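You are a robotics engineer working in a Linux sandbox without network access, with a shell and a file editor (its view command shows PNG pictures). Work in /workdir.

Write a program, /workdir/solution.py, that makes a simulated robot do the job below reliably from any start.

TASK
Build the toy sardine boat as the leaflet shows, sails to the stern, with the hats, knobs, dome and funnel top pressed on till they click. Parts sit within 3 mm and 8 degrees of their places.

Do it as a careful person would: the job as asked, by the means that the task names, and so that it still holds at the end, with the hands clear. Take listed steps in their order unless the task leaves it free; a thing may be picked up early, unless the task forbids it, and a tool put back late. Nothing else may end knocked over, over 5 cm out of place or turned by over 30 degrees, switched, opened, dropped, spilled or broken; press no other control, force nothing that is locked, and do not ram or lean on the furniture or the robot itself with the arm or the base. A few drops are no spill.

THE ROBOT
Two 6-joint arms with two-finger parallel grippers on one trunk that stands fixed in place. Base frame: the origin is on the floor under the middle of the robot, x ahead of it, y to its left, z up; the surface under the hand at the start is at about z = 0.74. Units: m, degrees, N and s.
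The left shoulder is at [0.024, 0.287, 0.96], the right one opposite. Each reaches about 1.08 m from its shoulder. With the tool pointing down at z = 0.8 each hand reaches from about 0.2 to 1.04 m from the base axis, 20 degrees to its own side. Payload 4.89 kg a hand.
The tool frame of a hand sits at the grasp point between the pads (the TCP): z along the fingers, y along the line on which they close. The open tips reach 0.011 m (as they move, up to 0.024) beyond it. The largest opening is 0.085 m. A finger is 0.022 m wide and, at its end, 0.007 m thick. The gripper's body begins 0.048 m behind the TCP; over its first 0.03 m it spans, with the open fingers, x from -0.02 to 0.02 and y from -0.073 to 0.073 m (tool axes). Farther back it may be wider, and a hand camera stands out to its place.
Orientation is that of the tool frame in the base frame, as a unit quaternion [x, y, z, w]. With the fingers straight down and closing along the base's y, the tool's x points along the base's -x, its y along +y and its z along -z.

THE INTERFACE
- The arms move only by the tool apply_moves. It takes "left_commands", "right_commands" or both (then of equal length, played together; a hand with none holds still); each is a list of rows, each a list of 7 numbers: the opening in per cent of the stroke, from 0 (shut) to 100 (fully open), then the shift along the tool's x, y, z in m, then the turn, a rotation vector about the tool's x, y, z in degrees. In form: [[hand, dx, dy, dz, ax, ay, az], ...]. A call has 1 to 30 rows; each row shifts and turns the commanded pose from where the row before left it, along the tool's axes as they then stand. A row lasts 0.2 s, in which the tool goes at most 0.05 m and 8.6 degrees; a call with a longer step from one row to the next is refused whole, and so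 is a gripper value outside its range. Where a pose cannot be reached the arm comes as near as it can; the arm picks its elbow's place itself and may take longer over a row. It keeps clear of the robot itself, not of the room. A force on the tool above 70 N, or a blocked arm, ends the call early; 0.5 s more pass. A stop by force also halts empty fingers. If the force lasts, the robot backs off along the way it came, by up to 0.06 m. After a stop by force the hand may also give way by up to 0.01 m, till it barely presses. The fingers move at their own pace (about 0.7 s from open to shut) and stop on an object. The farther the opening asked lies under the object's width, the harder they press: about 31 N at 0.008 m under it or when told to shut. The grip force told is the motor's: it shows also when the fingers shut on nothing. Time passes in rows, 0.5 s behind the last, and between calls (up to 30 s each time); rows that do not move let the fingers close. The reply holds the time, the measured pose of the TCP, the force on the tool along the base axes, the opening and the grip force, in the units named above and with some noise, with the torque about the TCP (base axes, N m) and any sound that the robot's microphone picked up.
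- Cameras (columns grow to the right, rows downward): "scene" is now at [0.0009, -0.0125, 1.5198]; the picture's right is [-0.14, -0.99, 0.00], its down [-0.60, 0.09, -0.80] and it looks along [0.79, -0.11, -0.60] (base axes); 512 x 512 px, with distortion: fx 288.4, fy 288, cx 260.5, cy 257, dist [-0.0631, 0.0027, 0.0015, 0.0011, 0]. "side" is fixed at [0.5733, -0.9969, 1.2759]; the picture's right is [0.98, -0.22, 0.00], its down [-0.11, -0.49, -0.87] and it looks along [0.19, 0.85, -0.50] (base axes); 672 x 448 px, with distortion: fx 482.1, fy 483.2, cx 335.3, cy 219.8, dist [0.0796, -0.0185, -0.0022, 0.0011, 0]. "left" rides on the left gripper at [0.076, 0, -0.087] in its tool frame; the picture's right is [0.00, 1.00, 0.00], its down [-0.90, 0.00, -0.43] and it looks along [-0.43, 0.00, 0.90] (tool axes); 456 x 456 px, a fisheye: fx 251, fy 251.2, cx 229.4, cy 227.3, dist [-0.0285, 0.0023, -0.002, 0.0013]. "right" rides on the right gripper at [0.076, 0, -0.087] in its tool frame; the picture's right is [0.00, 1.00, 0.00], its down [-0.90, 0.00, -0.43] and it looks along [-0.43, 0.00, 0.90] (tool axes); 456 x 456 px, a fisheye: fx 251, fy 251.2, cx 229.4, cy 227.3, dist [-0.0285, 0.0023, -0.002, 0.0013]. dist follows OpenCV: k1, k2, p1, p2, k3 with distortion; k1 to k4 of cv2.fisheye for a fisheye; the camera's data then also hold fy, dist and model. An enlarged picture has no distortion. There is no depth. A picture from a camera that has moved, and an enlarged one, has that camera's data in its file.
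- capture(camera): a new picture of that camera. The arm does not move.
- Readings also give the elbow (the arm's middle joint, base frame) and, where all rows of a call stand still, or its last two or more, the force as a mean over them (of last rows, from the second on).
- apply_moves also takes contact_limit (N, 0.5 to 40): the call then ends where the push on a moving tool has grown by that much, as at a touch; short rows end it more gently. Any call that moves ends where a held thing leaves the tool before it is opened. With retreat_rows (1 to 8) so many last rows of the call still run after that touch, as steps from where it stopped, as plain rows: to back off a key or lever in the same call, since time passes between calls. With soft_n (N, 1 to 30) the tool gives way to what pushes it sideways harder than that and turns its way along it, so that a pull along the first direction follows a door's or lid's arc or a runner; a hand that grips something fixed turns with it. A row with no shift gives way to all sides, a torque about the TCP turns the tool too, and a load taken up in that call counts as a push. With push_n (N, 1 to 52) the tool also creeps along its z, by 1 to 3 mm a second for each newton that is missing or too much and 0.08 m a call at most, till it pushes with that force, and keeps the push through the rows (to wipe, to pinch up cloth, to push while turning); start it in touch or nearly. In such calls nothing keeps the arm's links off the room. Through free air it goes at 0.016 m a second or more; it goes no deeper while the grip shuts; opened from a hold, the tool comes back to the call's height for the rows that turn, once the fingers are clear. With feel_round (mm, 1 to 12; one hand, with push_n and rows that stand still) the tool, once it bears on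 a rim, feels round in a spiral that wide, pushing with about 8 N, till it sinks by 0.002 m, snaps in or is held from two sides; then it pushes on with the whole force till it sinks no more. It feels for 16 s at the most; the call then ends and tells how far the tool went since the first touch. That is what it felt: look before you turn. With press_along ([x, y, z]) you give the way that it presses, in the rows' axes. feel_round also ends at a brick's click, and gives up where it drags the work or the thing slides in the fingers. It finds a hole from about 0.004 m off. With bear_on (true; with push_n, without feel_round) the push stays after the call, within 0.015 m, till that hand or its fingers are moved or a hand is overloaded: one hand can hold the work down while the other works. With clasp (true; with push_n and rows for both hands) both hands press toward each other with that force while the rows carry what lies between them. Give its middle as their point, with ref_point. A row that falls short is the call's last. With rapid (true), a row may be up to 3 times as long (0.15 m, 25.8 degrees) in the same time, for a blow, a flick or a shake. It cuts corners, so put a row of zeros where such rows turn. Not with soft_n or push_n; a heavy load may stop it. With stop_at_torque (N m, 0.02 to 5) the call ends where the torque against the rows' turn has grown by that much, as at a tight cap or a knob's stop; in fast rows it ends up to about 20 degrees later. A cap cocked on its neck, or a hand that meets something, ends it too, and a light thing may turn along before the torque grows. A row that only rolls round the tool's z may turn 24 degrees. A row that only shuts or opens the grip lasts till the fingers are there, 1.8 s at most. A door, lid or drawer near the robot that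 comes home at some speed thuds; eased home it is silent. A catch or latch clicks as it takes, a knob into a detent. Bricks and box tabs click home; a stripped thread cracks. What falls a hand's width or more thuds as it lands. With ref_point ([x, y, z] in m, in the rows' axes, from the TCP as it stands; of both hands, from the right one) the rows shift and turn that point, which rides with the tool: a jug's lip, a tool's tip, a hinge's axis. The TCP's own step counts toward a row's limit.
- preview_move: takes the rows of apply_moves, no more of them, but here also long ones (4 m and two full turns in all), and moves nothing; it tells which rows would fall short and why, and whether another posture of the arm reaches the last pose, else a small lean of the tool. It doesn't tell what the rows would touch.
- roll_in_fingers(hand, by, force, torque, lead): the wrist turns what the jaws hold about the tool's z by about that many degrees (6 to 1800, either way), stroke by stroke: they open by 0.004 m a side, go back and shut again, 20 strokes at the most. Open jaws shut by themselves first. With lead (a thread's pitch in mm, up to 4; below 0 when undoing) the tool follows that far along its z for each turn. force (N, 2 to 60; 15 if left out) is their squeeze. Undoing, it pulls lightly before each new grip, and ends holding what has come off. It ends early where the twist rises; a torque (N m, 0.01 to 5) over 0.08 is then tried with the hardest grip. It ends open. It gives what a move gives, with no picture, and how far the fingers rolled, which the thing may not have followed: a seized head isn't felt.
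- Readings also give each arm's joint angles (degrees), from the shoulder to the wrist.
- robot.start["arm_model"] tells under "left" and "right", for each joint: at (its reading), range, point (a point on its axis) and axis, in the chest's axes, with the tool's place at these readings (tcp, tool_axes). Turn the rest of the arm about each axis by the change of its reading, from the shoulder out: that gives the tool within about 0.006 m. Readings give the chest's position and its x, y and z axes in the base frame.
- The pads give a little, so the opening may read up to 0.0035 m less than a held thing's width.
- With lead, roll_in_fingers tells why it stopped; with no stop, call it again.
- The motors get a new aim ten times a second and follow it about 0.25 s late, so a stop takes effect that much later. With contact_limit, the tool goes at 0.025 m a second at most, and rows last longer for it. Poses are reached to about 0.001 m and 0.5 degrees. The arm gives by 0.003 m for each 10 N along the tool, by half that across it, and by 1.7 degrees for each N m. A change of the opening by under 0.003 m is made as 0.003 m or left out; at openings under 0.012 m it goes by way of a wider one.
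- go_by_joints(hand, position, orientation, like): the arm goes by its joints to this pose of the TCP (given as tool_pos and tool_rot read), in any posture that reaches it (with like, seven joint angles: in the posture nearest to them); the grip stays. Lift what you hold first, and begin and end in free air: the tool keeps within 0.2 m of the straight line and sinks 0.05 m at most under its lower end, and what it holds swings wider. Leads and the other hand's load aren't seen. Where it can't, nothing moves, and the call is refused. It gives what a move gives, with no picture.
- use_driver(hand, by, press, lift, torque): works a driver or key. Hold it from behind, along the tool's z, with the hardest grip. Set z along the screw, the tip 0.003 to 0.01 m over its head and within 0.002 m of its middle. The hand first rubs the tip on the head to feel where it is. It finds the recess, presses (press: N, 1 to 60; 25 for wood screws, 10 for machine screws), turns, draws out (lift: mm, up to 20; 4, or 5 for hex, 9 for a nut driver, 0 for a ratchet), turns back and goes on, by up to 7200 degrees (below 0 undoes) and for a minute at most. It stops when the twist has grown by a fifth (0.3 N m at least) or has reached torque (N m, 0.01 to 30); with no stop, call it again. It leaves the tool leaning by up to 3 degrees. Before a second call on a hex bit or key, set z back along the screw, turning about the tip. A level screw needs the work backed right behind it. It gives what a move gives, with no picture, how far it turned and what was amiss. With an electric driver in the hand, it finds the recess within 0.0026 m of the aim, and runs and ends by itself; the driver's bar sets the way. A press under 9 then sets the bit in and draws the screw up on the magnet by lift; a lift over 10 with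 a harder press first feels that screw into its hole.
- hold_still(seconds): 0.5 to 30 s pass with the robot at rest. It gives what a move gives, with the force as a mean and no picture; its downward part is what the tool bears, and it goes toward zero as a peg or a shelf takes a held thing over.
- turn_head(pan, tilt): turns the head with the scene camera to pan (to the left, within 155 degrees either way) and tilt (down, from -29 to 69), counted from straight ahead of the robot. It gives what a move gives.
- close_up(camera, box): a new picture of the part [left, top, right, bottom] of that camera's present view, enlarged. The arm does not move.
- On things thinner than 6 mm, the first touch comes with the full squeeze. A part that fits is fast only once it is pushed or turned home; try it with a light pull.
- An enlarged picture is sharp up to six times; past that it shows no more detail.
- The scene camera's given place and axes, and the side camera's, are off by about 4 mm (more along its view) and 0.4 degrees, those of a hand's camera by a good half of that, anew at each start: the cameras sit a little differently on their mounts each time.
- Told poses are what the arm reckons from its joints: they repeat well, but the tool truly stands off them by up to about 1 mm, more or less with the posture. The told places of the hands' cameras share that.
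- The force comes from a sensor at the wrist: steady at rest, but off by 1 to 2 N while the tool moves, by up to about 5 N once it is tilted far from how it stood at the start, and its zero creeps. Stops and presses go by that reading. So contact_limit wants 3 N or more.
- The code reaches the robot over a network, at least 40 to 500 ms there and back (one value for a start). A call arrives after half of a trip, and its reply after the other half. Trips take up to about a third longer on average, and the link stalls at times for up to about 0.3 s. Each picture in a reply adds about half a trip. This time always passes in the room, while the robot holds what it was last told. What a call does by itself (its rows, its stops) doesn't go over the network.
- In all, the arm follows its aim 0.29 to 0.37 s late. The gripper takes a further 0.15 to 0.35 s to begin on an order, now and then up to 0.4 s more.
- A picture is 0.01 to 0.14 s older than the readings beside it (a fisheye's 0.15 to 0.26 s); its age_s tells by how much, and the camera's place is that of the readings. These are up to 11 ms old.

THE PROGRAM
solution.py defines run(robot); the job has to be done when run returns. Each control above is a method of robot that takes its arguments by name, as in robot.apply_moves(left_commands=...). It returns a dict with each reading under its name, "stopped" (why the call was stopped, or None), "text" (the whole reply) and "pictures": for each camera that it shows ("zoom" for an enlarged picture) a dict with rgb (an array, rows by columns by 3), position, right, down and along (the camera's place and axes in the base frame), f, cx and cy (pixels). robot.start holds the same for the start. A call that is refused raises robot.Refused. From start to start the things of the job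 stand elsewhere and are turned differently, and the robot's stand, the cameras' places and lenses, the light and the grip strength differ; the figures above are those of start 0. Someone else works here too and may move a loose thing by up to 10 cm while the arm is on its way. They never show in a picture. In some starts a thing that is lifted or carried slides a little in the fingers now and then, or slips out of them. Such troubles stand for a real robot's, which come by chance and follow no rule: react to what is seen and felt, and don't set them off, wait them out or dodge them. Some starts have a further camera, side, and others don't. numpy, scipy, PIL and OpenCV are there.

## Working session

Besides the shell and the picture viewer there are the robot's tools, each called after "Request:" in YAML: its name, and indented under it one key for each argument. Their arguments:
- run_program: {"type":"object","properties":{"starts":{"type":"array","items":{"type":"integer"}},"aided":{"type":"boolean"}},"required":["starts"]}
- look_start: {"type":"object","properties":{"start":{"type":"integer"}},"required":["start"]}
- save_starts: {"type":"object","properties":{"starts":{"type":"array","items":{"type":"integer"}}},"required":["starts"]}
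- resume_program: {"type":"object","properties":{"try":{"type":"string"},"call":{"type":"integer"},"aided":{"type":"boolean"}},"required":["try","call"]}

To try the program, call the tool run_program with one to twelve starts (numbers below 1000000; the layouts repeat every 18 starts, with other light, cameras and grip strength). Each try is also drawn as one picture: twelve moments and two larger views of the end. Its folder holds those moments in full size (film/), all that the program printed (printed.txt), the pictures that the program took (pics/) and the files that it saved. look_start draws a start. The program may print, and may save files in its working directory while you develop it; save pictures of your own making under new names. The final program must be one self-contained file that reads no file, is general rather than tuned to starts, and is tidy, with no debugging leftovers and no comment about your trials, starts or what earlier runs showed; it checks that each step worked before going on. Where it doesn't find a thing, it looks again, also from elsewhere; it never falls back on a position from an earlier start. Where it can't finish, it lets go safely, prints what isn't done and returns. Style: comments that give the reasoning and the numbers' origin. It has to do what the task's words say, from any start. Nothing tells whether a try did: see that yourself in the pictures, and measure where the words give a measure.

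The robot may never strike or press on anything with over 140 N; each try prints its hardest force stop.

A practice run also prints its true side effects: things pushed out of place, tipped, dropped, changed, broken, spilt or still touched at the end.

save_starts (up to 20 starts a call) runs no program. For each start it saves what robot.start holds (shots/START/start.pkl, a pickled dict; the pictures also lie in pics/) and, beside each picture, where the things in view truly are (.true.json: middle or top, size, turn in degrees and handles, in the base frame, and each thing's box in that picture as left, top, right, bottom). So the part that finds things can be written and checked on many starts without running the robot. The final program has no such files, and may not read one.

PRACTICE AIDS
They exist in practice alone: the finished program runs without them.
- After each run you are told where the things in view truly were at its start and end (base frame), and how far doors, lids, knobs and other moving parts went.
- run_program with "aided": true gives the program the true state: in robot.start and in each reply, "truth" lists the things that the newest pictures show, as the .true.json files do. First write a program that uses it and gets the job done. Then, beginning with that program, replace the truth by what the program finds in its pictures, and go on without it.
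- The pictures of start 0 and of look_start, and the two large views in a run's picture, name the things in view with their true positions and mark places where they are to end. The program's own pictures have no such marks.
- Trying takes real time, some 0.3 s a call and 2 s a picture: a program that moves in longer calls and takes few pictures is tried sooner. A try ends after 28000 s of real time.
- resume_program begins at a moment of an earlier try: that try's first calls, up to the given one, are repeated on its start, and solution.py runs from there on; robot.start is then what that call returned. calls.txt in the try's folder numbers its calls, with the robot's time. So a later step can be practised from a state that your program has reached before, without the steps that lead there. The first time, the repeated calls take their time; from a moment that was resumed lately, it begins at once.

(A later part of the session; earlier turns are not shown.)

```bash
cd /workdir && cat src/f_plan.py src/g_arm.py src/h_bench.py
```

```text
# ---------------------------------------------------------------------------
# Planning grips and routes
# ---------------------------------------------------------------------------

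PLAY, RELEASE = 10, 5  # mm by which the jaws are wider than a part when they come to it and when they leave it
HOVER = 10 * MM  # a part waits this far above its peg or socket while the camera checks the two
PARKED = {side: aim(mirror * (0.42, 0.6, 1.0), 0) for side, mirror in MIRROR.items()}  # out of the head's view
PITCHES = (0, -15, 15, -25, 25, -35, 35, -45, 45, 55)
CRAMPED = {16: 0, 8: 0.3, 4: 1.2, 2: 4}  # the cost of each margin, in the units of a grip's cost
# The arm, its grip, its poses at both ends, the part's pose in the tool frame, and how far the jaws turn the part.
Transfer = collections.namedtuple('Transfer', 'side grip pick put hold twist')


def headroom(part, grip):
    """How far above its grip the hand looks at a part: the fingertips stay 15 mm over it."""
    return part.shape.corners()[:, 2].max() + (15 - grip.low) * MM


def gape(grip, twist):
    """The opening with which the jaws come to a part; about 0.6 mm more for each degree that it lies askew."""
    return min(STROKE, grip.width + PLAY + 0.6 * abs(twist))


def landing(place, grip):
    """The part's pose in its host's frame when it is let go; a tilted one stands on an edge."""
    return place.seat @ pose(grip.width / 2 * MM * abs(np.sin(np.radians(grip.tilt))) * UP, turn('x', grip.tilt))


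@functools.cache
def holds(shape, grip):
    """The tool's poses in a part's frame for this grip, by pitch, at which only the pads touch the part."""
    part = Thing('', shape, None)
    part.T = level(0.8, 0, TABLE + 0.1)
    own, (tips, rest) = Relief([part]), hand_points(round(grip.width + RELEASE))
    poses = {pitch: grip_pose(grip.heading, pitch, grip.width, grip.low, grip.offset) for pitch in PITCHES}
    return {pitch: G for pitch, G in poses.items()
            if own.clears(apply(part.T @ G, tips), 1, 0.5) and own.clears(apply(part.T @ G, rest), 1, 2)}


def cheapest_first(options, work_out, slack=0.0):
    """Yield (cost, result) in rising order, working out no more of the (least cost, option) pairs than needed."""
    found, order = [], itertools.count()
    for least, option in sorted(options, key=lambda item: item[0]) + [(np.inf, None)]:
        while found and found[0][0] <= least + slack:
            yield heapq.heappop(found)[::2]
        for extra, result in work_out(option) if least < np.inf else ():
            heapq.heappush(found, (least + extra, next(order), result))


def stances(relief, side, part, T, G, opening, lift, leeway=0):
    """Yield (cost, tool pose) for the ways to stand at G on a part at T, or on its like turned about its axis."""
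    def strain(q):
        # A stretched elbow, a flat wrist and a wound-up roll leave little scope for corrections.
        return np.exp((JOINT_LOW[2] - q[2]) / 8) + ((q[4] - 90) / 70) ** 4 + 0.6 * (q[5] / 168) ** 2

    def with_room(tool):
        margin = relief.room(side, tool, opening, leeway)
        return [(CRAMPED[margin], tool)] if margin else []

    tools = [T @ level(0, 0, 0, yaw) @ G for yaw in range(0, 360, part.period or 15)]
    angles = [joints(side, raised(tool, lift), leeway) for tool in tools]
    return cheapest_first([(strain(q), tool) for q, tool in zip(angles, tools) if q is not None], with_room)


def transfers(part, start, place, relief):
    """Yield (cost, transfer) for the ways to take a part from start to a place in one grip."""
    def with_arms(option):
        grip, G, twist = option
        begin, goal = start @ level(0, 0, 0, twist), place.host.T @ landing(place, grip)
        for side in MIRROR:
            pick = next(stances(relief, side, part, begin, G, gape(grip, twist), headroom(part, grip)), None)
            put = pick and next(stances(relief, side, part, goal, G, grip.width + RELEASE, place.depth + HOVER), None)
            if put:
                yield pick[0] + put[0], Transfer(side, grip, pick[1], put[1], inverse(G), twist)

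    # A box that no grip reaches squarely is gripped askew; the jaws turn it as they shut.
    twists = (0, -15, 15) if part.period == 180 and not place.depth else (0,)
    return cheapest_first([(grip.cost + abs(pitch) / 18 + max(0, pitch - 30) / 20 + abs(twist) / 3, (grip, G, twist))
                           for grip in part.grips for pitch, G in holds(part.shape, grip).items() for twist in twists],
                          with_arms, slack=0.5)


def within_reach(part, relief):
    """Whether any grip takes the part where it stands."""
    return any(any(transfers(part, part.T, Place(BARE_TABLE, part.T @ level(0, 0, 0, yaw), 0), relief))
               for yaw in ((0, -15, 15) if part.period == 180 else (0,)))


def blend(side, A, B):
    """The joint angles on the way from A to B when all joints turn evenly, about 12 mm or 2.5 degrees apart."""
    a, b = joints(side, A, np.inf), joints(side, B, np.inf)
    return np.linspace(a, b, int(max(norm(B[:3, 3] - A[:3, 3]) / 0.012, np.abs(b - a).max() / 2.5)) + 2)


def route(relief, side, A, B, opening, part=None, hold=None):
    """The corner poses of a short free way from A to B, or None. The way straight up from both is taken as free.

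    The hand may carry a part, at the pose `hold` in the tool frame.
    """
    load = [apply(hold, part.shape.edges[::5, :3])] if part else []
    points = np.vstack([P[::2] for P in hand_points(round(opening))] + load)

    def free(P, Q, margin):
        angles = blend(side, P, Q)
        for i in np.argsort(np.arange(len(angles)) % 4, kind='stable'):
            T, arm = posture(side, angles[i])
            if not (relief.clears(apply(T, points), margin) and relief.clears(arm, max(margin, 8))):
                return False
        return True

    def exits(T, margin):
        """Ways out: up as far as needed or as the arm can, then maybe up and back toward the shoulder."""
        back = unit((ARM_BASE * MIRROR[side] - T[:3, 3]) * (1, 1, 0))
        ways = []
        for height in (0, 0.01, 0.02, 0.04, 0.06, 0.09, 0.12, 0.16, 0.2, 0.25, 0.3):
            top = raised(T, height)
            if height and joints(side, top, 3) is None:
                break
            for away, up in ((0, 0), (0.06, 0.04), (0.12, 0.1), (0.2, 0.05)):
                out = shifted(top, away * back + up * UP)
                if joints(side, out, 3) is not None and free(top, out, margin):
                    ways.append((height + 1.5 * away + up, top, out))
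        return ways

    for margin in (16, 8, 4, 2):
        pairs = itertools.product(exits(A, margin), exits(B, margin))
        for a, b in sorted(pairs, key=lambda pair: pair[0][0] + pair[1][0]):
            if free(a[2], b[2], margin):
                return [a[1], a[2], b[2], b[1], B]
    return None


def direct(part, start, place, relief):
    """The cheapest transfer for which both routes are free, as (cost, transfer), or None."""
    for cost, way in itertools.islice(transfers(part, start, place, relief), 8):
        above, over = raised(way.pick, headroom(part, way.grip)), raised(way.put, place.depth + HOVER)
        if (route(relief, way.side, above, over, way.grip.width, part, way.hold)
                and route(relief, way.side, PARKED[way.side], above, gape(way.grip, way.twist))):
            return cost, way
    return None


# ---------------------------------------------------------------------------
# An arm with its camera
# ---------------------------------------------------------------------------

MOUNT = pose((0.0758, 0, -0.0869), turn('y', -25.48) @ turn('z', 90))  # the hand camera's told place on the tool
GIVE = np.array([0.2, 0.2, 0.45]) * MM  # how far the outstretched arm gives per newton along the tool's axes


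class Setback(Exception):
    """A step did not go as it should have."""


def pad_lines(opening):
    """The edges of the two pads that face the hand's camera, in the tool frame."""
    shape, tip, facing = Shape(0.8), tip_reach(opening), unit(np.array([1.0, 0, -1]))
    lines = [((11, 1.49, -34), (11, 1.49, -5)), ((11, 6.59, -34), (11, 6.59, -5)), ((-11, 0, -34), (-11, 0, -5)),
             ((11, 2, -37.45), (11, 6.5, -37.45)), ((10.5, 2, -3.07), (10.5, 6.5, -3.07)), ((-6, 0, 0), (6, 0, 0))]
    for side, ends in itertools.product((-1, 1), lines):
        shape.line(*[(x, side * (opening / 2 + y), tip + z) for x, y, z in ends], facing, facing)
    return Thing('pads', shape, None)


@functools.cache
def fingers(opening):
    shape = Shape()
    for corners in finger_solids(opening) + [PALM]:
        shape.solid(corners)
    return Thing('fingers', shape, None)


class Arm:
    def __init__(self, robot, side):
        self.robot, self.side = robot, side
        self.bias, self.correction = np.zeros(3), np.eye(4)
        self.clicked = False  # whether a click was heard since this was last cleared
        self.read(robot.start)
        self.aimed, self.jaws = self.T, self.opening  # what it was last told
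        self.lens = Picture(robot.capture(camera=side)['pictures'][side])
        self.part = self.grip = self.hold = None  # what it carries, how, and the pose of that in the tool frame

    def read(self, reply):
        side = self.side
        self.T = pose(reply[side + '_tool_pos'] + self.bias, Rotation.from_quat(reply[side + '_tool_rot']).as_matrix())
        self.opening, self.force = reply[side + '_opening'] / MM, np.array(reply[side + '_ft_force'])
        self.clicked = self.clicked or any(word in str(reply.get('heard')) for word in ('snap', 'click'))

    def follow(self, path, **options):
        """Play a row for each pose of the path; tell why it was stopped, if it was."""
        percent = float(np.clip(self.jaws / STROKE * 100 + 0.5, 0, 100)) if self.jaws else 0.0
        for i in range(0, len(path), 30):
            rows = []
            for T in path[i:i + 30]:
                step, self.aimed = gap(np.eye(4), inverse(self.aimed) @ T), T
                rows.append([percent, *step[:3].tolist(), *np.degrees(step[3:]).tolist()])
            reply = self.robot.apply_moves(**{self.side + '_commands': rows}, **options)
            self.read(reply)
            if reply['stopped']:
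                self.aimed = self.T
            if self.part:
                self.part.T = self.T @ self.hold
                if self.opening < self.grip.width - 4:  # the pads give by 3.5 mm at most
                    raise Setback(f'the {self.part.name} has slipped')
            if reply['stopped']:
                return reply['stopped']
        return None

    def resync(self):
        """In free air the tool stands on the grid point nearest to its aim; any more than that is the aim's drift."""
        off, grid = gap(self.aimed, self.T), np.repeat([0.5 * MM, np.radians(0.25)], 3)
        self.aimed = nudged(self.aimed, off - np.clip(off, -grid, grid))

    def go(self, path):
        stopped = self.follow(path + path[-1:] * 2)
        if stopped or norm(self.T[:3, 3] - path[-1][:3, 3]) > 0.01:
            self.aimed = self.T
            raise Setback(f'the {self.side} arm did not get through ({stopped})')
        self.resync()

    def settle(self, T):
        """Make a short move in free air to the grid point nearest to T."""
        for _ in range(3):
            off = np.abs(gap(self.T, T))
            if off[:3].max() < 0.6 * MM and off[3:].max() < np.radians(0.35):
                break
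            self.go(straight(self.aimed, T, 0.02, 4))

    def travel(self, corners):
        path = [self.aimed]
        for T in corners:
            if norm(gap(path[-1], T)) > 1e-6:
                for q in blend(self.side, path[-1], T)[:0:-3][::-1]:
                    path += straight(path[-1], posture(self.side, q)[0], 0.048, 8.4)
                path.append(T)  # twice, since the arm lags and would cut the corner
        self.go(path[1:-1] or path)

    def press(self, zero, forces, sink):
        """Press straight down, harder step by step and with no side force, till a click or `sink` deeper."""
        give, floor = self.T[:3, :3] @ np.diag(GIVE) @ self.T[:3, :3].T, self.T[2, 3] - sink
        for force in forces:
            if self.clicked or self.T[2, 3] < floor:
                break
            goal = shifted(self.aimed, give @ (self.force - zero - force * UP))
            self.follow(straight(self.aimed, goal, 2 * MM) + [goal])
        self.follow(straight(self.aimed, self.T, 4 * MM) + [self.T] * 2)

    def set_jaws(self, opening):
        self.jaws = min(STROKE, opening)
        return self.follow([self.aimed] * 2)

    def screens(self, things, T=None):
        T = self.T if T is None else T
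        return [(fingers(round(self.opening)), T)] + [(thing, thing.T) for thing in things]

    def view(self, things, T=None):
        """The camera's whole view from a tool pose, to reckon what it would show."""
        self.lens.T = (self.T if T is None else T) @ MOUNT @ self.correction
        self.lens.screens = self.screens(things, T)
        return self.lens

    def close_up(self, points):
        view = self.view([])
        uv = np.clip(view.project(points), 0, view.size)
        half = np.clip(np.ptp(uv, axis=0).max() / 2 + 6, 38, 200)  # 38 px: enlarged six times
        middle = np.clip((uv.min(axis=0) + uv.max(axis=0)) / 2, half, view.size - half)
        box = np.round(np.r_[middle - half, middle + half]).astype(int).tolist()
        data = self.robot.close_up(camera=self.side, box=box)['pictures']['zoom']
        # The picture tells the tool's pose too, without the readings' steady offset.
        tool = Picture(data).told @ inverse(MOUNT)
        offset = tool[:3, 3] - self.T[:3, 3]
        self.bias, self.aimed, self.T = self.bias + offset, shifted(self.aimed, offset), tool
        return data

    def look(self, points, things):
        picture = Picture(self.close_up(points), self.correction)
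        picture.screens = self.screens(things)
        return picture

    def calibrate(self):
        """Find how the camera truly sits on the hand, from where it shows the open pads."""
        pads = pad_lines(self.opening)
        P = pads.shape.edges[:, :3]
        picture = stitched([self.close_up(apply(self.T, P[side * P[:, 1] > 0] * 1.15)) for side in (-1, 1)])
        self.correction, support = mount_error(picture, pads, self.T)
        return support


def mount_error(picture, thing, T, spread=(3, 3, 3, 0.35, 0.35, 0.35), reach=10 * MM):
    """The correction of a camera's told pose under which it shows the thing at T, and the support for it."""
    axes, eye = picture.T[:3, :3], picture.T[:3, 3]
    sight = unit(T[:3, 3] - eye)
    poses = [shifted(T, k * reach / 4 * sight) for k in range(-3, 4)]
    fits = [refine([picture], thing, T, spread, axes, eye, reach / 10, begin)
            for begin in search(picture, thing, poses, reach, reach / 20, axes.T[:2], count=4)]
    seen, support = max(fits, key=lambda fit: fit[1], default=(T, 0.0))
    return inverse(picture.told) @ T @ inverse(seen) @ picture.T, support


# ---------------------------------------------------------------------------
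# What is where
# ---------------------------------------------------------------------------

SURE, LIKELY = 0.55, 0.3  # scores of a find: no second look is needed; it is worth going there
SEEN = 0.45  # the share of a thing's edges that must show where a fit puts them


class Bench:
    """The robot, and what it knows of the things before it."""

    def __init__(self, robot):
        self.robot = robot
        self.arms = {side: Arm(robot, side) for side in MIRROR}
        self.hull, self.leaflet = Thing('hull', HULL, 'wood', 360), Thing('leaflet', LEAFLET, None)
        self.parts = kit(self.hull)
        self.sails = [part for part in self.parts if part.holder]
        self.head_correction = None
        self.top = None  # the outline of the table top

    def things(self, *left_out):
        everything = [self.hull, self.leaflet, *self.parts, *(sail.holder for sail in self.sails)]
        return [thing for thing in everything if thing.T is not None and thing not in left_out]

    def held(self):
        return [arm.part for arm in self.arms.values() if arm.part]

    def loose(self):
        return [part for part in self.parts if not part.placed and part not in self.held()]

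    def aboard(self):
        return [part for part in self.parts if part.placed]

    def boat(self):
        """The hull with what it carries so far, as one thing to look for."""
        # Parts sit within 0.5 mm of their seats, but a mast may lean by a degree.
        riders = [(p.shape, inverse(self.hull.T) @ p.T, p not in self.sails and p.place.host not in self.sails)
                  for p in self.aboard()]
        boat = Thing('boat', HULL.carrying(riders), 'wood', 360)
        boat.T = self.hull.T
        return boat

    def set_hull(self, T):
        for part in self.aboard():
            part.T = T @ inverse(self.hull.T) @ part.T
        self.hull.T = T

    def travel(self, arm, goal):
        """Take one arm to a pose, with the other one parked."""
        if goal is not PARKED[arm.side]:
            self.park(*(other for other in self.arms.values() if other is not arm))
        way = route(Relief(self.things(arm.part)), arm.side, arm.aimed, goal, arm.jaws or arm.opening, arm.part, arm.hold)
        if way is None:
            raise Setback(f'the {arm.side} arm has no free way')
        arm.travel(way)

    def park(self, *arms):
        for arm in arms:
            if norm(arm.aimed[:3, 3] - PARKED[arm.side][:3, 3]) > 0.01:
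                self.travel(arm, PARKED[arm.side])

    def calibrate(self):
        for arm in self.arms.values():
            arm.jaws = STROKE
            for heading in (0, 40, -40):
                self.travel(arm, PARKED[arm.side] @ level(0, 0, 0, heading) if heading else PARKED[arm.side])
                if arm.calibrate() > 0.75:
                    break
            else:
                raise Setback(f"the {arm.side} hand's camera does not show its pads clearly")

    def look_down(self, point, height, extent):
        """A picture of a square of the table from the hand nearest to it, or None if neither gets there."""
        corners = point + extent / 2 * np.array([(1, 1, 0), (1, -1, 0), (-1, 1, 0), (-1, -1, 0)])
        for arm in sorted(self.arms.values(), key=lambda arm: norm(ARM_BASE * MIRROR[arm.side] - point)):
            for back, pitch, heading in itertools.product((0.05, 0.12, 0.2), (0, 15), (0, 30, -30)):
                T = aim(point + (-back - 0.12, 0, height), heading, pitch)
                if not arm.part and joints(arm.side, T) is not None and Relief(self.things()).room(arm.side, T, STROKE):
                    arm.jaws = STROKE
                    self.travel(arm, T)
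                    return arm, corners
        return None, corners

    def sight_hull(self, pictures, spread, reach):
        for picture in pictures:
            picture.screens = [item for item in picture.screens if item[0] not in (self.hull, *self.aboard())]
        T, support = locate(pictures, self.boat(), spread, reach, (-2, -1, 0, 1, 2))
        if support < SEEN:
            raise Setback('the hull is not where it was')
        self.set_hull(T)
        for picture in pictures:
            picture.screens += [(thing, thing.T) for thing in (self.hull, *self.aboard())]

    def overview(self):
        """Find the hull and the leaflet; give the head's enlarged picture of the table round them."""
        self.park(*self.arms.values())
        boat = self.boat() if self.aboard() else self.hull
        for pan in (0, 25, -25):
            self.robot.turn_head(pan=pan, tilt=42)
            wide = Picture(self.robot.capture(camera='scene')['pictures']['scene'], self.head_correction)
            for _, T in Scan(wide, square((0.85, 0), (0.3, 0.6))).candidates(boat, 2)[:3:2]:
                tiles = []
                for y in (0.48, 0.16, -0.16, -0.48):
                    point = np.array([0.83, T[1, 3] + y, TABLE])
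                    uv, half = wide.project(point), max(43, 0.21 * wide.scale(point))
                    box = np.clip(np.r_[uv - half, uv + half], 0, wide.size[0]).round().astype(int).tolist()
                    tiles.append(self.robot.close_up(camera='scene', box=box)['pictures']['zoom'])
                picture = stitched(tiles, self.head_correction)
                found = Scan(picture, square(T[:2, 3], 0.25)).candidates(boat, 1)
                if found and found[0][0] > LIKELY:
                    self.set_hull(found[0][1])
                    self.find_leaflet(wide)
                    return picture
        raise Setback('the hull is not to be seen')

    def find_leaflet(self, wide):
        x, y = self.hull.T[:2, 3]
        poses = [level(x + 0.2, y, TABLE, yaw) for yaw in range(-28, 29, 4)]
        T, support = max((refine([wide], self.leaflet, T, (10, 10, 0.01, 0.01, 0.01, 3), reach=10 * MM)
                          for T in search(wide, self.leaflet, poses, 0.3, 0.008)), key=lambda fit: fit[1])
        self.leaflet.T = T if support > SURE else None

    def find_sails(self, scan, scores):
        """Find the holders, and tell by the outline above each which sail it holds and which way that points."""
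        picture, finds = scan.picture, []
        for score, T in scan.candidates(self.sails[0].holder, 4):
            for sail, yaw in itertools.product(self.sails, (0, 180)):
                stand = T @ level(0, 0, 0, yaw)
                if score > 0.7 * LIKELY and sail in self.loose():
                    upright = raised(stand, PLATE)
                    seen, support = refine([picture], sail, upright, (0.5, 0.5, 0.3, 1.5, 1.5, 2), reach=5 * MM)
                    finds.append((min(support, 1.5 * score), support, sail, stand, seen))
            if score > LIKELY:
                for sail in self.sails:  # an empty holder is still in the way
                    if sail not in self.loose() and norm(sail.holder.T[:3, 3] - T[:3, 3]) < 0.05:
                        sail.holder.T = T
        for score, _, sail, stand, seen in sorted(finds, key=lambda find: -find[1]):
            others = [s.holder.T for s in self.sails if s is not sail and s.holder.T is not None]
            if sail.T is None and score > LIKELY and all(norm(T[:3, 3] - stand[:3, 3]) > 0.05 for T in others):
                sail.T, sail.holder.T, scores[sail] = seen, stand, score

    def find_parts(self, picture, scores):
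        """Look in a picture for the loose parts that are not yet sure; the best matches claim their places first."""
        scan = Scan(picture, self.top)
        unsure = [part for part in self.loose() if scores.get(part, 0) < SURE]
        kept = [item for item in picture.screens if item[0].name == 'fingers']
        picture.screens = kept + [(thing, thing.T) for thing in self.things(*unsure)]
        if any(sail.T is None for sail in self.sails):
            self.find_sails(scan, scores)
        unsure = [part for part in unsure if not part.holder]
        picture.screens = kept + [(thing, thing.T) for thing in self.things(*unsure)]
        finds = [(score, part, T) for part in unsure for score, T in scan.candidates(part, 4 if part.period else 10)]
        finds += [(scores[part], part, part.T) for part in unsure if part.T is not None]
        for part in unsure:
            part.T = None
        for score, part, T in sorted(finds, key=lambda find: -find[0]):
            if part.T is None and score > LIKELY and Relief(self.things(self.leaflet)).clears(T[None, :3, 3], 4, -1):
                part.T, scores[part] = T, score

    def survey(self):
        """Find everything anew: with the head first, then from above with a hand for what is still in doubt."""
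        picture = self.overview()
        for part in self.loose():
            part.T = None
            if part.holder:
                part.holder.T = None
        if self.head_correction is None:
            # The head's camera is off by up to 10 mm on the table; the hull, measured by a hand, sets it right.
            arm, corners = self.look_down(self.hull.T[:3, 3], 0.24, 0.3)
            halves = [self.hull.shape.corners()[side * self.hull.shape.corners()[:, 0] > -0.05] for side in (-1, 1)]
            self.sight_hull([arm.look(apply(self.hull.T, P), []) for P in halves], (8, 8, 1, 0.2, 0.2, 2), 15 * MM)
            self.head_correction, _ = mount_error(picture, self.hull, self.hull.T, (4, 4, 6, 0.4, 0.4, 0.4), 20 * MM)
            picture.T = picture.told @ self.head_correction
            self.top = Scan(picture, square((0.85, self.hull.T[1, 3]), (0.3, 0.7))).table_top()
        scores = {}
        self.find_parts(picture, scores)
        for y in (0, -0.3, 0.3, -0.5, 0.5):
            if all(scores.get(part, 0) >= (LIKELY if part.holder else SURE) for part in self.loose()):
                break
            point = np.array([0.92, self.hull.T[1, 3] + y, TABLE])
            arm, corners = self.look_down(point, 0.3, 0.34)
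            if arm:
                self.find_parts(arm.look(corners, []), scores)
```

```bash
cd /workdir && cat src/z_debug.py ov.py; cat dev.py | head -60
```

```text
# ======== development only ========
import pickle, time, traceback
from PIL import Image
np.set_printoptions(precision=1, suppress=True, linewidth=200)
D6 = np.array([1e3, 1e3, 1e3, 57.296, 57.296, 57.296])
DBG = dict(calls=0, n=0, log=[], depth=0, last=None)
def say(*a):
    DBG['log'].append(' '.join(str(x) for x in a))
def flush():
    open('log.txt', 'w').write('\n'.join(DBG['log']) + '\n')
def draw(pictures, thing, T, tag):
    ims = []
    for pic in pictures:
        im = pic.rgb.copy()
        for p in edges_seen(pic, thing, T)[1]:
            cv2.circle(im, tuple(np.round(p * 16).astype(int)), 10, (255, 0, 255), -1, cv2.LINE_AA, 4)
        ims.append(im)
    h = max(i.shape[0] for i in ims)
    DBG['n'] += 1
    Image.fromarray(np.hstack([np.pad(i, ((0, h - len(i)), (0, 0), (0, 0))) for i in ims])).save(f"f{DBG['n']:03d}.jpg", quality=88)
    pickle.dump(dict(pics=[dict(rgb=cv2.imencode('.png', p.rgb)[1], f=p.f, centre=p.centre, T=p.T, told=p.told, screens=[(t.name, S) for t, S in p.screens]) for p in pictures], name=thing.name, T=T, prior=thing.T), open(f"f{DBG['n']:03d}.pkl", 'wb'))
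    return f"f{DBG['n']:03d}"
def wrap_fit(name):
    inner = globals()[name]
    def outer(pictures, thing, *a, **k):
        DBG['depth'] += 1
        try: T, s = inner(pictures, thing, *a, **k)
        finally: DBG['depth'] -= 1
        if not DBG['depth']:
            say(f'   {name} {thing.name} s={s:.2f} d=', gap(thing.T, T) * D6, draw(pictures, thing, T, name))
        return T, s
    globals()[name] = outer
def quiet(owner, name):
    inner = getattr(owner, name) if owner else globals()[name]
    def outer(*a, **k):
        DBG['depth'] += 1
        try: return inner(*a, **k)
        finally: DBG['depth'] -= 1
    setattr(owner, name, outer) if owner else globals().__setitem__(name, outer)
wrap_fit('refine'); wrap_fit('locate')
quiet(Scan, 'candidates'); quiet(Bench, 'find_leaflet'); quiet(Bench, 'find_sails'); quiet(None, 'mount_error')
def after(owner, name, f, before=None):
    inner = getattr(owner, name)
    def outer(self, *a, **k):
        if before: before(self, *a, **k)
        r = inner(self, *a, **k)
        if f: f(self, r, *a, **k)
        return r
    setattr(owner, name, outer)
after(Arm, 'calibrate', lambda s, r: say('calib', s.side, round(r, 2), gap(np.eye(4), s.correction) * D6))
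def _found(s, r, picture, scores):
    im = picture.rgb.copy()
    for t in s.things():
        for p in edges_seen(picture, t, t.T)[1]:
            cv2.circle(im, tuple(np.round(p * 16).astype(int)), 8, (255, 0, 255), -1, cv2.LINE_AA, 4)
    DBG['n'] += 1
    Image.fromarray(im).save(f"f{DBG['n']:03d}.jpg")
    say('found', f"f{DBG['n']:03d}", *[f"{p.name}:{scores.get(p, 0):.2f}" for p in s.loose() if scores.get(p, 0) < 0.65])
after(Bench, 'find_parts', _found)
after(Bench, 'survey', lambda s, r: say('survey', *[f'{t.name}={t.T[0,3]*1e3:.0f},{t.T[1,3]*1e3:.0f},{yaw_of(t.T):.0f}' for t in s.things()]))
def _pick(s, part, t):
    say(f' pick {part.name} {t.side} {tuple(t.grip)[1:]} tw {t.twist} pitch {-np.degrees(np.arcsin(t.pick[2,0])):.0f} at', part.T[:3, 3] * 1e3, 'call', DBG['calls'])
after(Hands, 'pick', None, _pick)
def _state(s, part):
    flush()
    keep = s.robot
    s.robot = None
    state = dict(T={t.name: t.T for t in s.things()}, placed=[p.name for p in s.aboard()], holders=[p.holder.name for p in s.sails], head=s.head_correction, top=s.top,
                 arms={k: (a.bias, a.correction, a.aimed, a.jaws) for k, a in s.arms.items()})
    s.robot = keep
    pickle.dump(state, open(f"state{DBG['calls']}.pkl", 'wb'))
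    say(f"== {part.name} call {DBG['calls']} t={time.time() - DBG['t0']:.0f}")
after(Job, 'advance', None, _state)
_init = Setback.__init__
def _setback(s, *a):
    _init(s, *a); say('SETBACK', *a, 'call', DBG['calls']); flush()
Setback.__init__ = _setback
def _follow(s, r, path, **k):
    if k or r or DBG.get('press') or not s.jaws and len(path) == 2:
        say(f'     {s.side[0]} n={len(path)} {list(k.values()) or ""} {'stop' if r else ''} z={s.T[2,3]*1e3:.1f} short', (s.T[:3, 3] - path[-1][:3, 3]) * 1e3, 'F', s.force, f'open {s.opening:.1f}', *DBG['extra'])
after(Arm, 'follow', _follow)
after(Arm, 'press', lambda s, r, *a: DBG.update(press=0), lambda s, *a: DBG.update(press=1))
after(Hands, 'put', None, lambda s, arm, place: say(' put on', place.host.name, 'call', DBG['calls']))
class Spy:
    def __init__(s, robot): s._r = robot
    def __getattr__(s, n):
        v = getattr(s._r, n)
        if not callable(v) or n == 'Refused': return v
        def call(**k):
            DBG['calls'] += 1
            r = v(**k)
            DBG['extra'] = [l[:100] for l in r['text'].split('\n') if l.split(':')[0] not in r and 'joints allow' not in l and l.strip() and 'stopped in row' not in l]
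            DBG['extra'] += [f'{k}={r[k]}' for k in r if 'sound' in k or 'hear' in k]
            if DBG['extra'] and n == 'apply_moves' and 'contact_limit' not in k and not DBG.get('press'): say('     !', DBG['extra'])
            if r.get('stopped') and 'force on the tool changed' not in r['stopped']: say('     STOP', r['stopped'], 'call', DBG['calls'], 'open', r['left_opening'], r['right_opening'], r['left_tool_pos'], r['right_tool_pos'])
            return r
        return call
def _resume(spy):
    import base64
    S = pickle.loads(base64.b64decode(STATE))
    spy.start = spy.hold_still(seconds=0.5)
    def load(s):
        by = {p.holder.name: p.holder for p in s.sails}
        for p, n in zip(s.sails, S.get('holders', by)): p.holder = by[n]
        for t in [s.hull, s.leaflet, *s.parts, *by.values()]: t.T = S['T'].get(t.name)
        for p in s.parts: p.placed = p.name in S['placed']
        s.head_correction, s.top = S['head'], S['top']
        for k, a in s.arms.items():
            a.bias, a.correction, a.aimed, a.jaws = S['arms'][k]; a.read(spy.start)
        def once(): del s.survey
        def once2(): del s.fetch_early
        s.survey, s.fetch_early = once, once2
    Bench.calibrate = load
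STATE = None
_run = run
def run(robot):
    DBG['t0'] = time.time()
    try:
        spy = Spy(robot)
        if STATE: _resume(spy)
        _run(spy)
    except Exception as e:
        say(traceback.format_exc()); print('EXC', repr(e))
    say('end', DBG['calls'], round(time.time() - DBG['t0']))
    flush()
import sys,glob,numpy as np
from PIL import Image,ImageDraw
d=glob.glob(f'/workdir/runs/{sys.argv[1]}*')[0]; ims=[]
for a in sys.argv[2:]:
    n,*k=a.split(':'); im=Image.open(f'{d}/f{int(n):03d}.jpg'); 
    parts=[im.crop((456*j,0,456*j+456,456)) for j in range(im.width//456) if not k or str(j) in k] if im.height==456 else [im.resize((456,int(456*im.height/im.width)))]
    for p in parts: ImageDraw.Draw(p).text((4,4),n,fill=(255,255,0)); ims.append(p)
c=min(4,len(ims)); W=Image.new('RGB',(456*c,456*((len(ims)+c-1)//c)))
for i,p in enumerate(ims): W.paste(p,(i%c*456,i//c*456))
W.save('/workdir/v/a.png')
import glob as _g
for _f in sorted(_g.glob('/workdir/src/[a-y]_*.py')): exec(compile(open(_f).read(),_f,'exec'))
from PIL import Image
import pickle, json, time, sys
np.set_printoptions(precision=2,suppress=True,linewidth=170)
def sheet(ims,cols,out='/workdir/v/a.png'):
    h=max(i.shape[0] for i in ims); w=max(i.shape[1] for i in ims)
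    W=np.zeros((h*((len(ims)+cols-1)//cols),w*cols,3),np.uint8)
    for k,i in enumerate(ims): W[k//cols*h:k//cols*h+i.shape[0],k%cols*w:k%cols*w+i.shape[1]]=i
    Image.fromarray(W).save(out)
NAMES={'boat cabin':'cabin','boat wheelhouse':'wheelhouse','wheelhouse roof':'roof','boat funnel':'funnel','red boat lamp':'red lamp','green boat lamp':'green lamp','boat lifebuoy':'lifebuoy','toy skipper':'skipper','toy deckhand':'deckhand'}
def truth(s):
    th={}
    for f in _g.glob(f'/workdir/shots/{s%18}/pics/*.true.json'):
        for t in json.load(open(f))['things']: th[(t['name'],tuple(t['centre']))]=t
    hull=Thing('hull',HULL,'wood',360); parts=kit(hull); by={p.name:p for p in parts}; blocks=['aft sardine block','fore sardine block']
    for t in th.values():
        n=NAMES.get(t['name'],t['name']); T=level(*t['centre'][:2],TABLE,t['yaw'])
        if n=='boat hull': hull.T=shifted(T,(0,0,.042)); continue
        if n=='sardine block': n=blocks.pop(0)
        p=by[n]
        if p.holder: p.holder.T=T@pose((0.0243 if 'miz' in n else .0502,0,0)); T=shifted(p.holder.T,(0,0,PLATE))
        p.T=T
    return hull,parts
def overlay(pic,items,k=1):
    im=cv2.resize(pic.rgb,None,fx=k,fy=k,interpolation=cv2.INTER_CUBIC)
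    for j,(thing,T) in enumerate(items):
        P,uv,n=edges_seen(pic,thing,T)
        for p in uv: cv2.circle(im,tuple(np.round(((p+0.5)*k-0.5)*16).astype(int)),12,((255,0,255),(0,255,255),(0,255,0))[j%3],-1,cv2.LINE_AA,4)
    return im
D6=np.array([1e3,1e3,1e3,57.296,57.296,57.296])
def load_state(path):
    S=pickle.load(open(path,'rb')); b=Job.__new__(Job); b.arms={}; b.hull,b.leaflet=Thing('hull',HULL,'wood',360),Thing('leaflet',LEAFLET,None); b.parts=kit(b.hull); b.sails=[p for p in b.parts if p.holder]
    for t in [b.hull,b.leaflet,*b.parts,*(s.holder for s in b.sails)]: t.T=S['T'].get(t.name) if 'T' in S else S.get(t.name)
    for p in b.parts: p.placed=p.name in S.get('placed',())
    b.top=S['top']; b.by={p.name:p for p in b.parts}; return b
def load_fit(run,n):
    D=pickle.load(open(_g.glob(f'/workdir/runs/{run}*')[0]+f'/f{n:03d}.pkl','rb')); pics=[]
    for d in D['pics']:
        p=Picture.__new__(Picture); p.rgb=cv2.imdecode(d['rgb'],1); p.size=np.array(p.rgb.shape[1::-1]); p.f,p.centre,p.T,p.told=d['f'],d['centre'],d['T'],d['told']; p.lens=p.k=p.lab=None; p.directions={}; p.screens=[]; p.named=d['screens']; pics.append(p)
    return pics,D
```

```bash
cd /workdir && for s in 200 201 202 203 204 205 206 207 208 209 210 211; do echo "== $s"; grep -E "SETBACK|STOP|Traceback|^end| !" runs/019_start$s/log.txt | cut -c1-200; echo snaps $(grep -c "heard=snap" runs/019_start$s/log.txt); done
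```

```text
== 200
SETBACK the main sail does not go on call 419
SETBACK the hull is not to be seen call 545
SETBACK the hull is not to be seen call 575
SETBACK the hull is not to be seen call 605
SETBACK the hull is not to be seen call 635
SETBACK the hull is not to be seen call 665
end 665 2169
snaps 4
== 201
SETBACK the jaws did not close on the roof call 54
end 379 1653
snaps 6
== 202
end 375 1472
snaps 6
== 203
SETBACK the wheelhouse is not where it was call 34
SETBACK no grip takes the lifebuoy to its place call 161
end 370 1554
snaps 6
== 204
end 359 1331
snaps 6
== 205
     STOP stopped in row 5 (left hand): the held thing left the tool; the commanded pose is now the measured one call 24 open 0.0 0.0853 [0.7509, 0.5314, 0.9171] [0.4201, -0.5998, 0.9998]
SETBACK the cabin has slipped call 24
SETBACK the cabin is not where it was call 34
SETBACK the funnel, as it is held, cannot be brought to its place call 108
     ! ['heard=thud']
     STOP stopped in row 9 (left hand): the held thing left the tool; the commanded pose is now the measured one call 433 open 0.0 0.0149 [0.9395, 0.3809, 1.0275] [0.4206, -0.6005, 0.9999]
SETBACK the blue knob has slipped call 433
SETBACK the blue knob is not where it was call 443
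SETBACK the blue knob is not where it was call 452
SETBACK the blue knob is not where it was call 461
SETBACK the blue knob is not where it was call 470
SETBACK the blue knob, as it is held, cannot be brought to its place call 486
end 494 1915
snaps 4
== 206
end 339 1289
snaps 6
== 207
SETBACK the deckhand is not where it was call 306
Traceback (most recent call last):
end 341 1230
snaps 3
== 208
SETBACK no grip takes the lifebuoy to its place call 171
SETBACK the gold knob is not where it was call 364
end 389 1440
snaps 6
== 209
SETBACK no grip takes the lifebuoy to its place call 177
SETBACK the hull is not to be seen call 208
SETBACK the hull is not to be seen call 238
SETBACK the hull is not to be seen call 268
SETBACK the hull is not to be seen call 298
SETBACK the hull is not to be seen call 328
end 328 1214
snaps 2
== 210
SETBACK the funnel, as it is held, cannot be brought to its place call 81
end 411 1696
snaps 6
== 211
SETBACK the jaws did not close on the radar dome call 98
end 541 2252
snaps 6
```

```bash
cd /workdir && sed -n '/== main sail/,$p' runs/019_start200/log.txt | cut -c1-190 | head -120
```

```text
== main sail call 319 t=1258
 pick main sail left (180, 10, 155, 0, 0) tw 0 pitch -15 at [ 813.8 -101.6  751.3] call 319
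   locate main sail s=0.84 d= [ 3.2 -1.3  0.6 -0.2 -2.4  0.3] f072
     l n=11 [4]  z=933.3 short [-0.3  0.1  0.1] F [-0.2 -0.2  1.1] open 20.2
     l n=2   z=933.3 short [-0.2  0.2  0.1] F [ 0.2 -0.2  0.8] open 10.1
 put on hull call 326
   refine main sail s=0.64 d= [ 0.   1.8 -0.5  0.6 -0.  -0.1] f073
   refine main sail s=0.45 d= [-0.1 15.8 -1.1  7.7  0.1  0.1] f074
   refine main sail s=0.55 d= [-0.1 12.2 -6.8  5.5  0.   0.2] f075
   refine main sail s=0.45 d= [-0.1 16.7  3.5  8.6  0.1  0. ] f076
   locate boat s=0.86 d= [ 0.   0.   0.1  0.1  0.1 -0.1] f077
     l n=14 [5] stop z=982.8 short [-0.1  0.1 19.4] F [0.5 0.  0.7] open 10.1
     l n=2   z=982.8 short [-0.1 -0.2  1.8] F [ 0.2 -0.1  3.9] open 10.1
     l n=2   z=982.8 short [-0.2 -0.3  3. ] F [0.2 0.4 6.1] open 10.1
     l n=2   z=982.8 short [ 0.1 -0.5  3.7] F [0.1 0.2 7. ] open 10.1
     l n=2   z=982.8 short [ 0.2 -0.5  4.1] F [0.1 0.4 7.3] open 10.1
     l n=4   z=982.8 short [0.1 0.  0. ] F [ 0.6 -0.1  0. ] open 10.1
   refine main sail s=0.55 d= [-1.1  1.2 -1.9  0.6  0.5 -0.6] f078
   refine main sail s=0.56 d= [-1.1 10.4 -6.   4.9  0.4  0.2] f079
   refine main sail s=0.70 d= [-0.5 -1.   0.1 -0.3  0.1  0.1] f080
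   refine main sail s=0.60 d= [-0.6  2.1 -3.   1.1  0.2  0.1] f081
   locate boat s=0.85 d= [ 0.   0.5  0.3 -0.1  0.   0. ] f082
     l n=13 [5] stop z=983.4 short [-0.5 -0.  19.8] F [0.2 0.3 0.9] open 10.1
     l n=2   z=983.4 short [ 0.1 -0.3  1.7] F [0.3 0.3 3.8] open 10.1
     l n=2   z=983.4 short [ 0.1 -0.6  2.9] F [0.2 0.5 5.9] open 10.1
     l n=2   z=983.4 short [ 0.  -0.8  3.7] F [-0.1  0.5  7.2] open 10.1
     l n=2   z=983.4 short [ 0.2 -0.9  4. ] F [0.  0.4 7.3] open 10.1
     l n=4   z=983.4 short [0. 0. 0.] F [0.1 0.3 0.2] open 10.1
   refine main sail s=0.55 d= [-0.5  1.8 -1.1  0.7  0.3 -0.7] f083
   refine main sail s=0.59 d= [-0.4 10.3 -3.3  5.2  0.2  0.1] f084
   refine main sail s=0.57 d= [-0.8 14.4 -6.3  5.6  0.3  0.2] f085
   refine main sail s=0.57 d= [-0.8 14.5 -5.7  5.5  0.3  0.3] f086
   locate boat s=0.83 d= [ 0.2 -0.  -0.3  0.1 -0.  -0. ] f087
     l n=13 [5] stop z=983.3 short [ 0.1 -0.2 18.8] F [0.3 0.  0.8] open 10.1
     l n=2   z=983.3 short [-0.1 -0.2  1.6] F [0.2 0.1 4.1] open 10.1
     l n=2   z=983.3 short [ 0.  -0.3  2.7] F [0.1 0.2 3.8] open 10.1
     l n=2   z=982.9 short [-0.1  0.1  3.9] F [-0.4 -0.1  7.1] open 10.1
     l n=2   z=982.9 short [0.  0.1 4. ] F [0.2 0.  7.1] open 10.1
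     l n=4   z=982.9 short [ 0.  -0.1  0. ] F [0.5 0.  2.7] open 10.1
   refine main sail s=0.51 d= [-0.2 -0.5 -1.7  0.   0.1  0. ] f088
   refine main sail s=0.46 d= [-0.3  1.3 -2.5  1.4  0.2 -0. ] f089
   refine main sail s=0.46 d= [-0.3  1.7  0.5  1.8  0.2 -0. ] f090
   refine main sail s=0.48 d= [ 0.  -2.   3.  -0.4  0.   0. ] f091
   locate boat s=0.84 d= [-0.3 -0.2 -0.1 -0.  -0.  -0. ] f092
     l n=13 [5] stop z=982.5 short [ 0.1  0.1 16.1] F [0.1 0.4 1.2] open 10.1
     l n=2   z=982.5 short [ 0.  -0.3  1.6] F [0.2 0.4 4.3] open 10.1
     l n=2   z=982.7 short [-0.   0.1  3. ] F [ 0.1 -0.1  5.7] open 10.1
     l n=2   z=982.7 short [-0.1 -0.1  3.9] F [0.  0.4 7.5] open 10.1
     l n=2   z=982.7 short [-0.  -0.2  4.1] F [-0.1  0.3  7.3] open 10.1
     l n=4   z=982.7 short [0.1 0.  0. ] F [0.2 0.2 0.4] open 10.1
   refine main sail s=0.57 d= [ 0.1 -0.5 -0.8 -0.1 -0.  -0.1] f093
   refine main sail s=0.48 d= [-0.7  8.5  2.   5.3  0.4 -0.3] f094
   refine main sail s=0.42 d= [-1.1 15.7 -2.6  8.1  0.6 -0.2] f095
   refine main sail s=0.44 d= [-0.7  8.8  3.   5.5  0.5 -0.3] f096
   locate boat s=0.83 d= [-0.1  0.1  0.3 -0.  -0.   0. ] f097
     l n=14 [5] stop z=982.6 short [ 0.6  0.2 15.8] F [0.3 0.  0.9] open 10.1
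     l n=2   z=982.6 short [-0.  -0.3  1.8] F [-0.4  0.2  4.5] open 10.1
     l n=2   z=982.6 short [-0.  -0.5  2.9] F [-0.2  0.2  6. ] open 10.1
     l n=2   z=982.7 short [-0.5 -0.5  3.9] F [0.1 0.2 7.2] open 10.1
     l n=2   z=982.7 short [-0.5 -0.7  4.3] F [-0.1  0.2  7.5] open 10.1
     l n=4   z=982.7 short [0.1 0.  0. ] F [0.5 0.1 0.4] open 10.1
   refine main sail s=0.58 d= [ 0.1 -0.5  0.  -0.2 -0.1 -0. ] f098
   refine main sail s=0.48 d= [ 0.  11.9 -8.2  5.7  0.1 -0.4] f099
   refine main sail s=0.36 d= [-0.1 15.7 -3.1  8.1  0.2 -0.5] f100
   refine main sail s=0.56 d= [ 0.1 -0.6 -0.5 -0.1 -0.  -0. ] f101
   locate boat s=0.82 d= [ 0.2 -0.2 -0.1 -0.   0.1 -0. ] f102
     l n=13 [5] stop z=982.8 short [-0.7  0.1 15.6] F [ 0.2 -0.1  0.6] open 10.1
     l n=2   z=982.8 short [-0.1 -0.3  1.8] F [0.2 0.1 4. ] open 10.1
     l n=2   z=982.8 short [-0.3 -0.5  3. ] F [0.6 0.3 5.6] open 10.1
     l n=2   z=982.7 short [ 0.1 -0.2  3.8] F [-0.1  0.4  7. ] open 10.1
     l n=2   z=982.7 short [ 0.1 -0.3  4.1] F [-0.4  0.3  7.2] open 10.1
     l n=4   z=982.7 short [ 0.  -0.1  0. ] F [0.3 0.2 0.2] open 10.1
   refine main sail s=0.57 d= [-0.1 -0.9 -0.5 -0.2  0.1  0. ] f103
   refine main sail s=0.44 d= [ 0.  -1.2  7.6 -0.  -0.   0. ] f104
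   refine main sail s=0.47 d= [-1.2 10.8 -3.9  5.4  0.6 -0. ] f105
   refine main sail s=0.48 d= [ 0.  -2.1  4.1 -0.6 -0.   0. ] f106
   locate boat s=0.80 d= [ 0.  -0.1 -0.1 -0.  -0.   0. ] f107
     l n=13 [5] stop z=982.7 short [ 0.1  0.3 15.4] F [0.4 0.1 1. ] open 10.1
     l n=2   z=982.7 short [-0.1 -0.2  1.7] F [0.3 0.5 4.2] open 10.1
     l n=2   z=982.7 short [-0.2 -0.4  2.9] F [0.1 0.5 5.9] open 10.1
     l n=2   z=982.7 short [-0.1 -0.7  3.8] F [0.1 0.3 7.6] open 10.1
     l n=2   z=982.7 short [-0.1 -0.8  3.9] F [0.2 0.4 7.6] open 10.1
     l n=3   z=982.7 short [0. 0. 0.] F [0.3 0.4 0.5] open 10.1
   refine main sail s=0.50 d= [-0.1  0.1  0.2 -0.   0.1  0.1] f108
   refine main sail s=0.45 d= [-1.6 13.2 -7.4  5.7  0.7  0.4] f109
   refine main sail s=0.49 d= [-1.5 13.7 -4.3  5.8  0.6  0.4] f110
   refine main sail s=0.52 d= [-0.4  3.8  7.   2.9  0.3  0. ] f111
   locate boat s=0.83 d= [-0.2  0.1 -0.  -0.  -0.  -0. ] f112
     l n=13 [5] stop z=982.5 short [ 0.   0.2 15.1] F [0.6 0.5 1.4] open 10.1
     l n=2   z=982.5 short [-0.2 -0.3  1.6] F [0.1 0.8 4.4] open 10.1
     l n=2   z=982.5 short [-0.2 -0.6  2.8] F [0.3 0.4 6.1] open 10.1
     l n=2   z=982.6 short [-0.2 -0.   3.7] F [0.3 0.2 7.1] open 10.1
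     l n=2   z=982.6 short [-0.2 -0.1  4.1] F [0.2 0.5 7.5] open 10.1
     l n=4   z=982.6 short [ 0.1 -0.1  0. ] F [0.5 0.2 0.6] open 10.1
SETBACK the main sail does not go on call 419
 put on mizzen sail's holder call 420
   refine main sail s=0.57 d= [ 0.6  0.3  0.6  0.1 -0.3 -0. ] f113
   refine main sail s=0.52 d= [-0.7  0.4  6.2  0.2  0.5 -0.1] f114
   refine main sail s=0.44 d= [-10.9   0.2  -0.    0.1   5.5  -0.1] f115
   refine main sail s=0.53 d= [-0.   0.4  3.5  0.2  0.2 -0.1] f116
   locate mizzen sail's holder s=0.95 d= [ 0.5  0.8 -0.4 -0.1  0.2 -0.1] f117
     l n=13 [5] stop z=952.7 short [ 0.6  0.  16.5] F [0.6 0.  0.7] open 10.1
     l n=2   z=952.7 short [ 0.2 -0.1  1.7] F [0.1 0.  3.6] open 10.1
     l n=2   z=952.7 short [-0.5 -0.4  3. ] F [ 0.7 -0.1  6.1] open 10.1
     l n=2   z=952.7 short [-0.4 -0.4  3.7] F [ 0.4 -0.2  8.1] open 10.1
     l n=2   z=952.7 short [-0.4 -0.4  3.5] F [ 0.4 -0.1  8. ] open 10.1
     l n=3   z=952.7 short [0. 0. 0.] F [ 0.6 -0.1  0. ] open 10.1
   refine main sail s=0.55 d= [ 0.9  0.1 -0.2  0.  -0.3  0. ] f118
   refine main sail s=0.56 d= [ 0.9  0.1 -0.7  0.  -0.3  0. ] f119
   refine main sail s=0.56 d= [ 0.9  0.1 -0.1  0.  -0.3  0. ] f120
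   refine main sail s=0.47 d= [ 0.6  0.1  1.5  0.1 -0.2  0.1] f121
   locate mizzen sail's holder s=0.94 d= [ 2.4 -0.1 -0.1 -0.   0.5  0.1] f122
     l n=13 [5] stop z=952.6 short [-0.4 -0.6 16.5] F [0.6 0.1 0.6] open 10.1
     l n=2   z=952.6 short [ 0.2 -0.   1.7] F [0.5 0.2 3.9] open 10.1
     l n=2   z=952.6 short [ 0.3 -0.2  2.9] F [0.2 0.  6. ] open 10.1
     l n=2   z=952.6 short [ 0.4 -0.2  3.7] F [0.3 0.  7.9] open 10.1
     l n=2   z=952.6 short [ 0.4 -0.2  3.6] F [0.2 0.  7.8] open 10.1
     l n=3   z=952.6 short [0.5 0.  0. ] F [ 0.  -0.1  0.2] open 10.1
   refine main sail s=0.55 d= [-0.3 -0.2  0.2 -0.   0.1 -0. ] f123
   refine main sail s=0.53 d= [-0.4 -0.1  0.1 -0.   0.1 -0. ] f124
```

```bash
cd /workdir && sed -n '/== red hat/,$p' runs/019_start207/log.txt | cut -c1-220 | head -90
```

```text
== red hat call 295 t=1091
 pick red hat left (0, 17.6, 2.5, 0, 0) tw 0 pitch -45 at [ 829.8 -299.6  740. ] call 295
   locate red hat s=0.98 d= [-0.   0.9 -1.   0.   0.  -0.2] f069
     l n=5 [4]  z=766.7 short [ 0.1 -0.5  0.1] F [-0.1 -1.2  1.3] open 27.7
     l n=2   z=766.7 short [ 0.1 -0.5  0.1] F [ 0.2 -1.4  0.9] open 17.3
 put on deckhand call 304
   refine red hat s=0.97 d= [-0.  -0.1 -0.3  0.8 -0.  -0. ] f070
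   locate deckhand s=0.00 d= [0. 0. 0. 0. 0. 0.] f071
SETBACK the deckhand is not where it was call 306
 put on table call 307
   refine red hat s=0.95 d= [-0.4 -0.2 -1.9 -0.  -0.   0. ] f072
     l n=5 [5]  z=769.3 short [-0.2 -0.1  0.3] F [ 1.8 -1.4  0.5] open 17.3
Traceback (most recent call last):
  File "solution.py", line 1838, in run
    _run(spy)
    ~~~~^^^^^
  File "solution.py", line 1715, in run
    Job(robot).build()
    ~~~~~~~~~~~~~~~~^^
  File "solution.py", line 1700, in build
    self.survey()
    ~~~~~~~~~~~^^
  File "solution.py", line 1763, in outer
    r = inner(self, *a, **k)
  File "solution.py", line 1344, in survey
    picture = self.overview()
  File "solution.py", line 1289, in overview
    tiles.append(self.robot.close_up(camera='scene', box=box)['pictures']['zoom'])
                 ~~~~~~~~~~~~~~~~~~~^^^^^^^^^^^^^^^^^^^^^^^^^
  File "solution.py", line 1808, in call
    r = v(**k)
Refused: the box must be [left, top, right, bottom]

end 341 1230
```

```bash
cd /workdir && python3 ov.py 019_start200 72 73 77 80 82 && cp v/a.png v/b.png && python3 ov.py 019_start207 69 70 71 && grep -n "mizzen\|main" runs/019_start200/log.txt | head -20 | cut -c1-200
```

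```text
5:survey hull=905,232,92 leaflet=1089,106,4 cabin=674,704,73 wheelhouse=982,599,39 roof=788,605,22 funnel=751,201,-0 radar dome=748,153,-0 funnel top=654,491,-2 aft sardine block=973,-88,97 fore sardi
6: pick main sail right (180, 10, 155, 0, 0) tw 0 pitch -1 at [ 813.7 -102.3  752. ] call 17
7:   locate main sail s=0.82 d= [ 0.3  0.7  0.5 -0.1  0.1 -0.1] f003
10: put on main sail's holder call 25
11:   refine main sail s=0.82 d= [ 0.4  0.2  0.5  0.1  0.1 -0. ] f004
12:   locate main sail's holder s=0.94 d= [ 0.1  0.7 -0.7 -0.  -0.1 -0.1] f005
195:== mizzen sail call 301 t=1211
196: pick mizzen sail left (180, 10, 105, 0, 0) tw 0 pitch 24 at [837.5 494.3 752.1] call 301
197:   locate mizzen sail s=0.82 d= [ 0.   0.3 -0.1  0.1  0.1  0.2] f068
201:   refine mizzen sail s=0.86 d= [-0.  -0.2  0.8 -0.7 -0.  -0.4] f069
204:   locate mizzen sail s=0.87 d= [-0.4  0.5  0.3  1.6  0.1 -0.2] f071
205:== main sail call 319 t=1258
206: pick main sail left (180, 10, 155, 0, 0) tw 0 pitch -15 at [ 813.8 -101.6  751.3] call 319
207:   locate main sail s=0.84 d= [ 3.2 -1.3  0.6 -0.2 -2.4  0.3] f072
211:   refine main sail s=0.64 d= [ 0.   1.8 -0.5  0.6 -0.  -0.1] f073
212:   refine main sail s=0.45 d= [-0.1 15.8 -1.1  7.7  0.1  0.1] f074
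213:   refine main sail s=0.55 d= [-0.1 12.2 -6.8  5.5  0.   0.2] f075
214:   refine main sail s=0.45 d= [-0.1 16.7  3.5  8.6  0.1  0. ] f076
222:   refine main sail s=0.55 d= [-1.1  1.2 -1.9  0.6  0.5 -0.6] f078
223:   refine main sail s=0.56 d= [-1.1 10.4 -6.   4.9  0.4  0.2] f079
```

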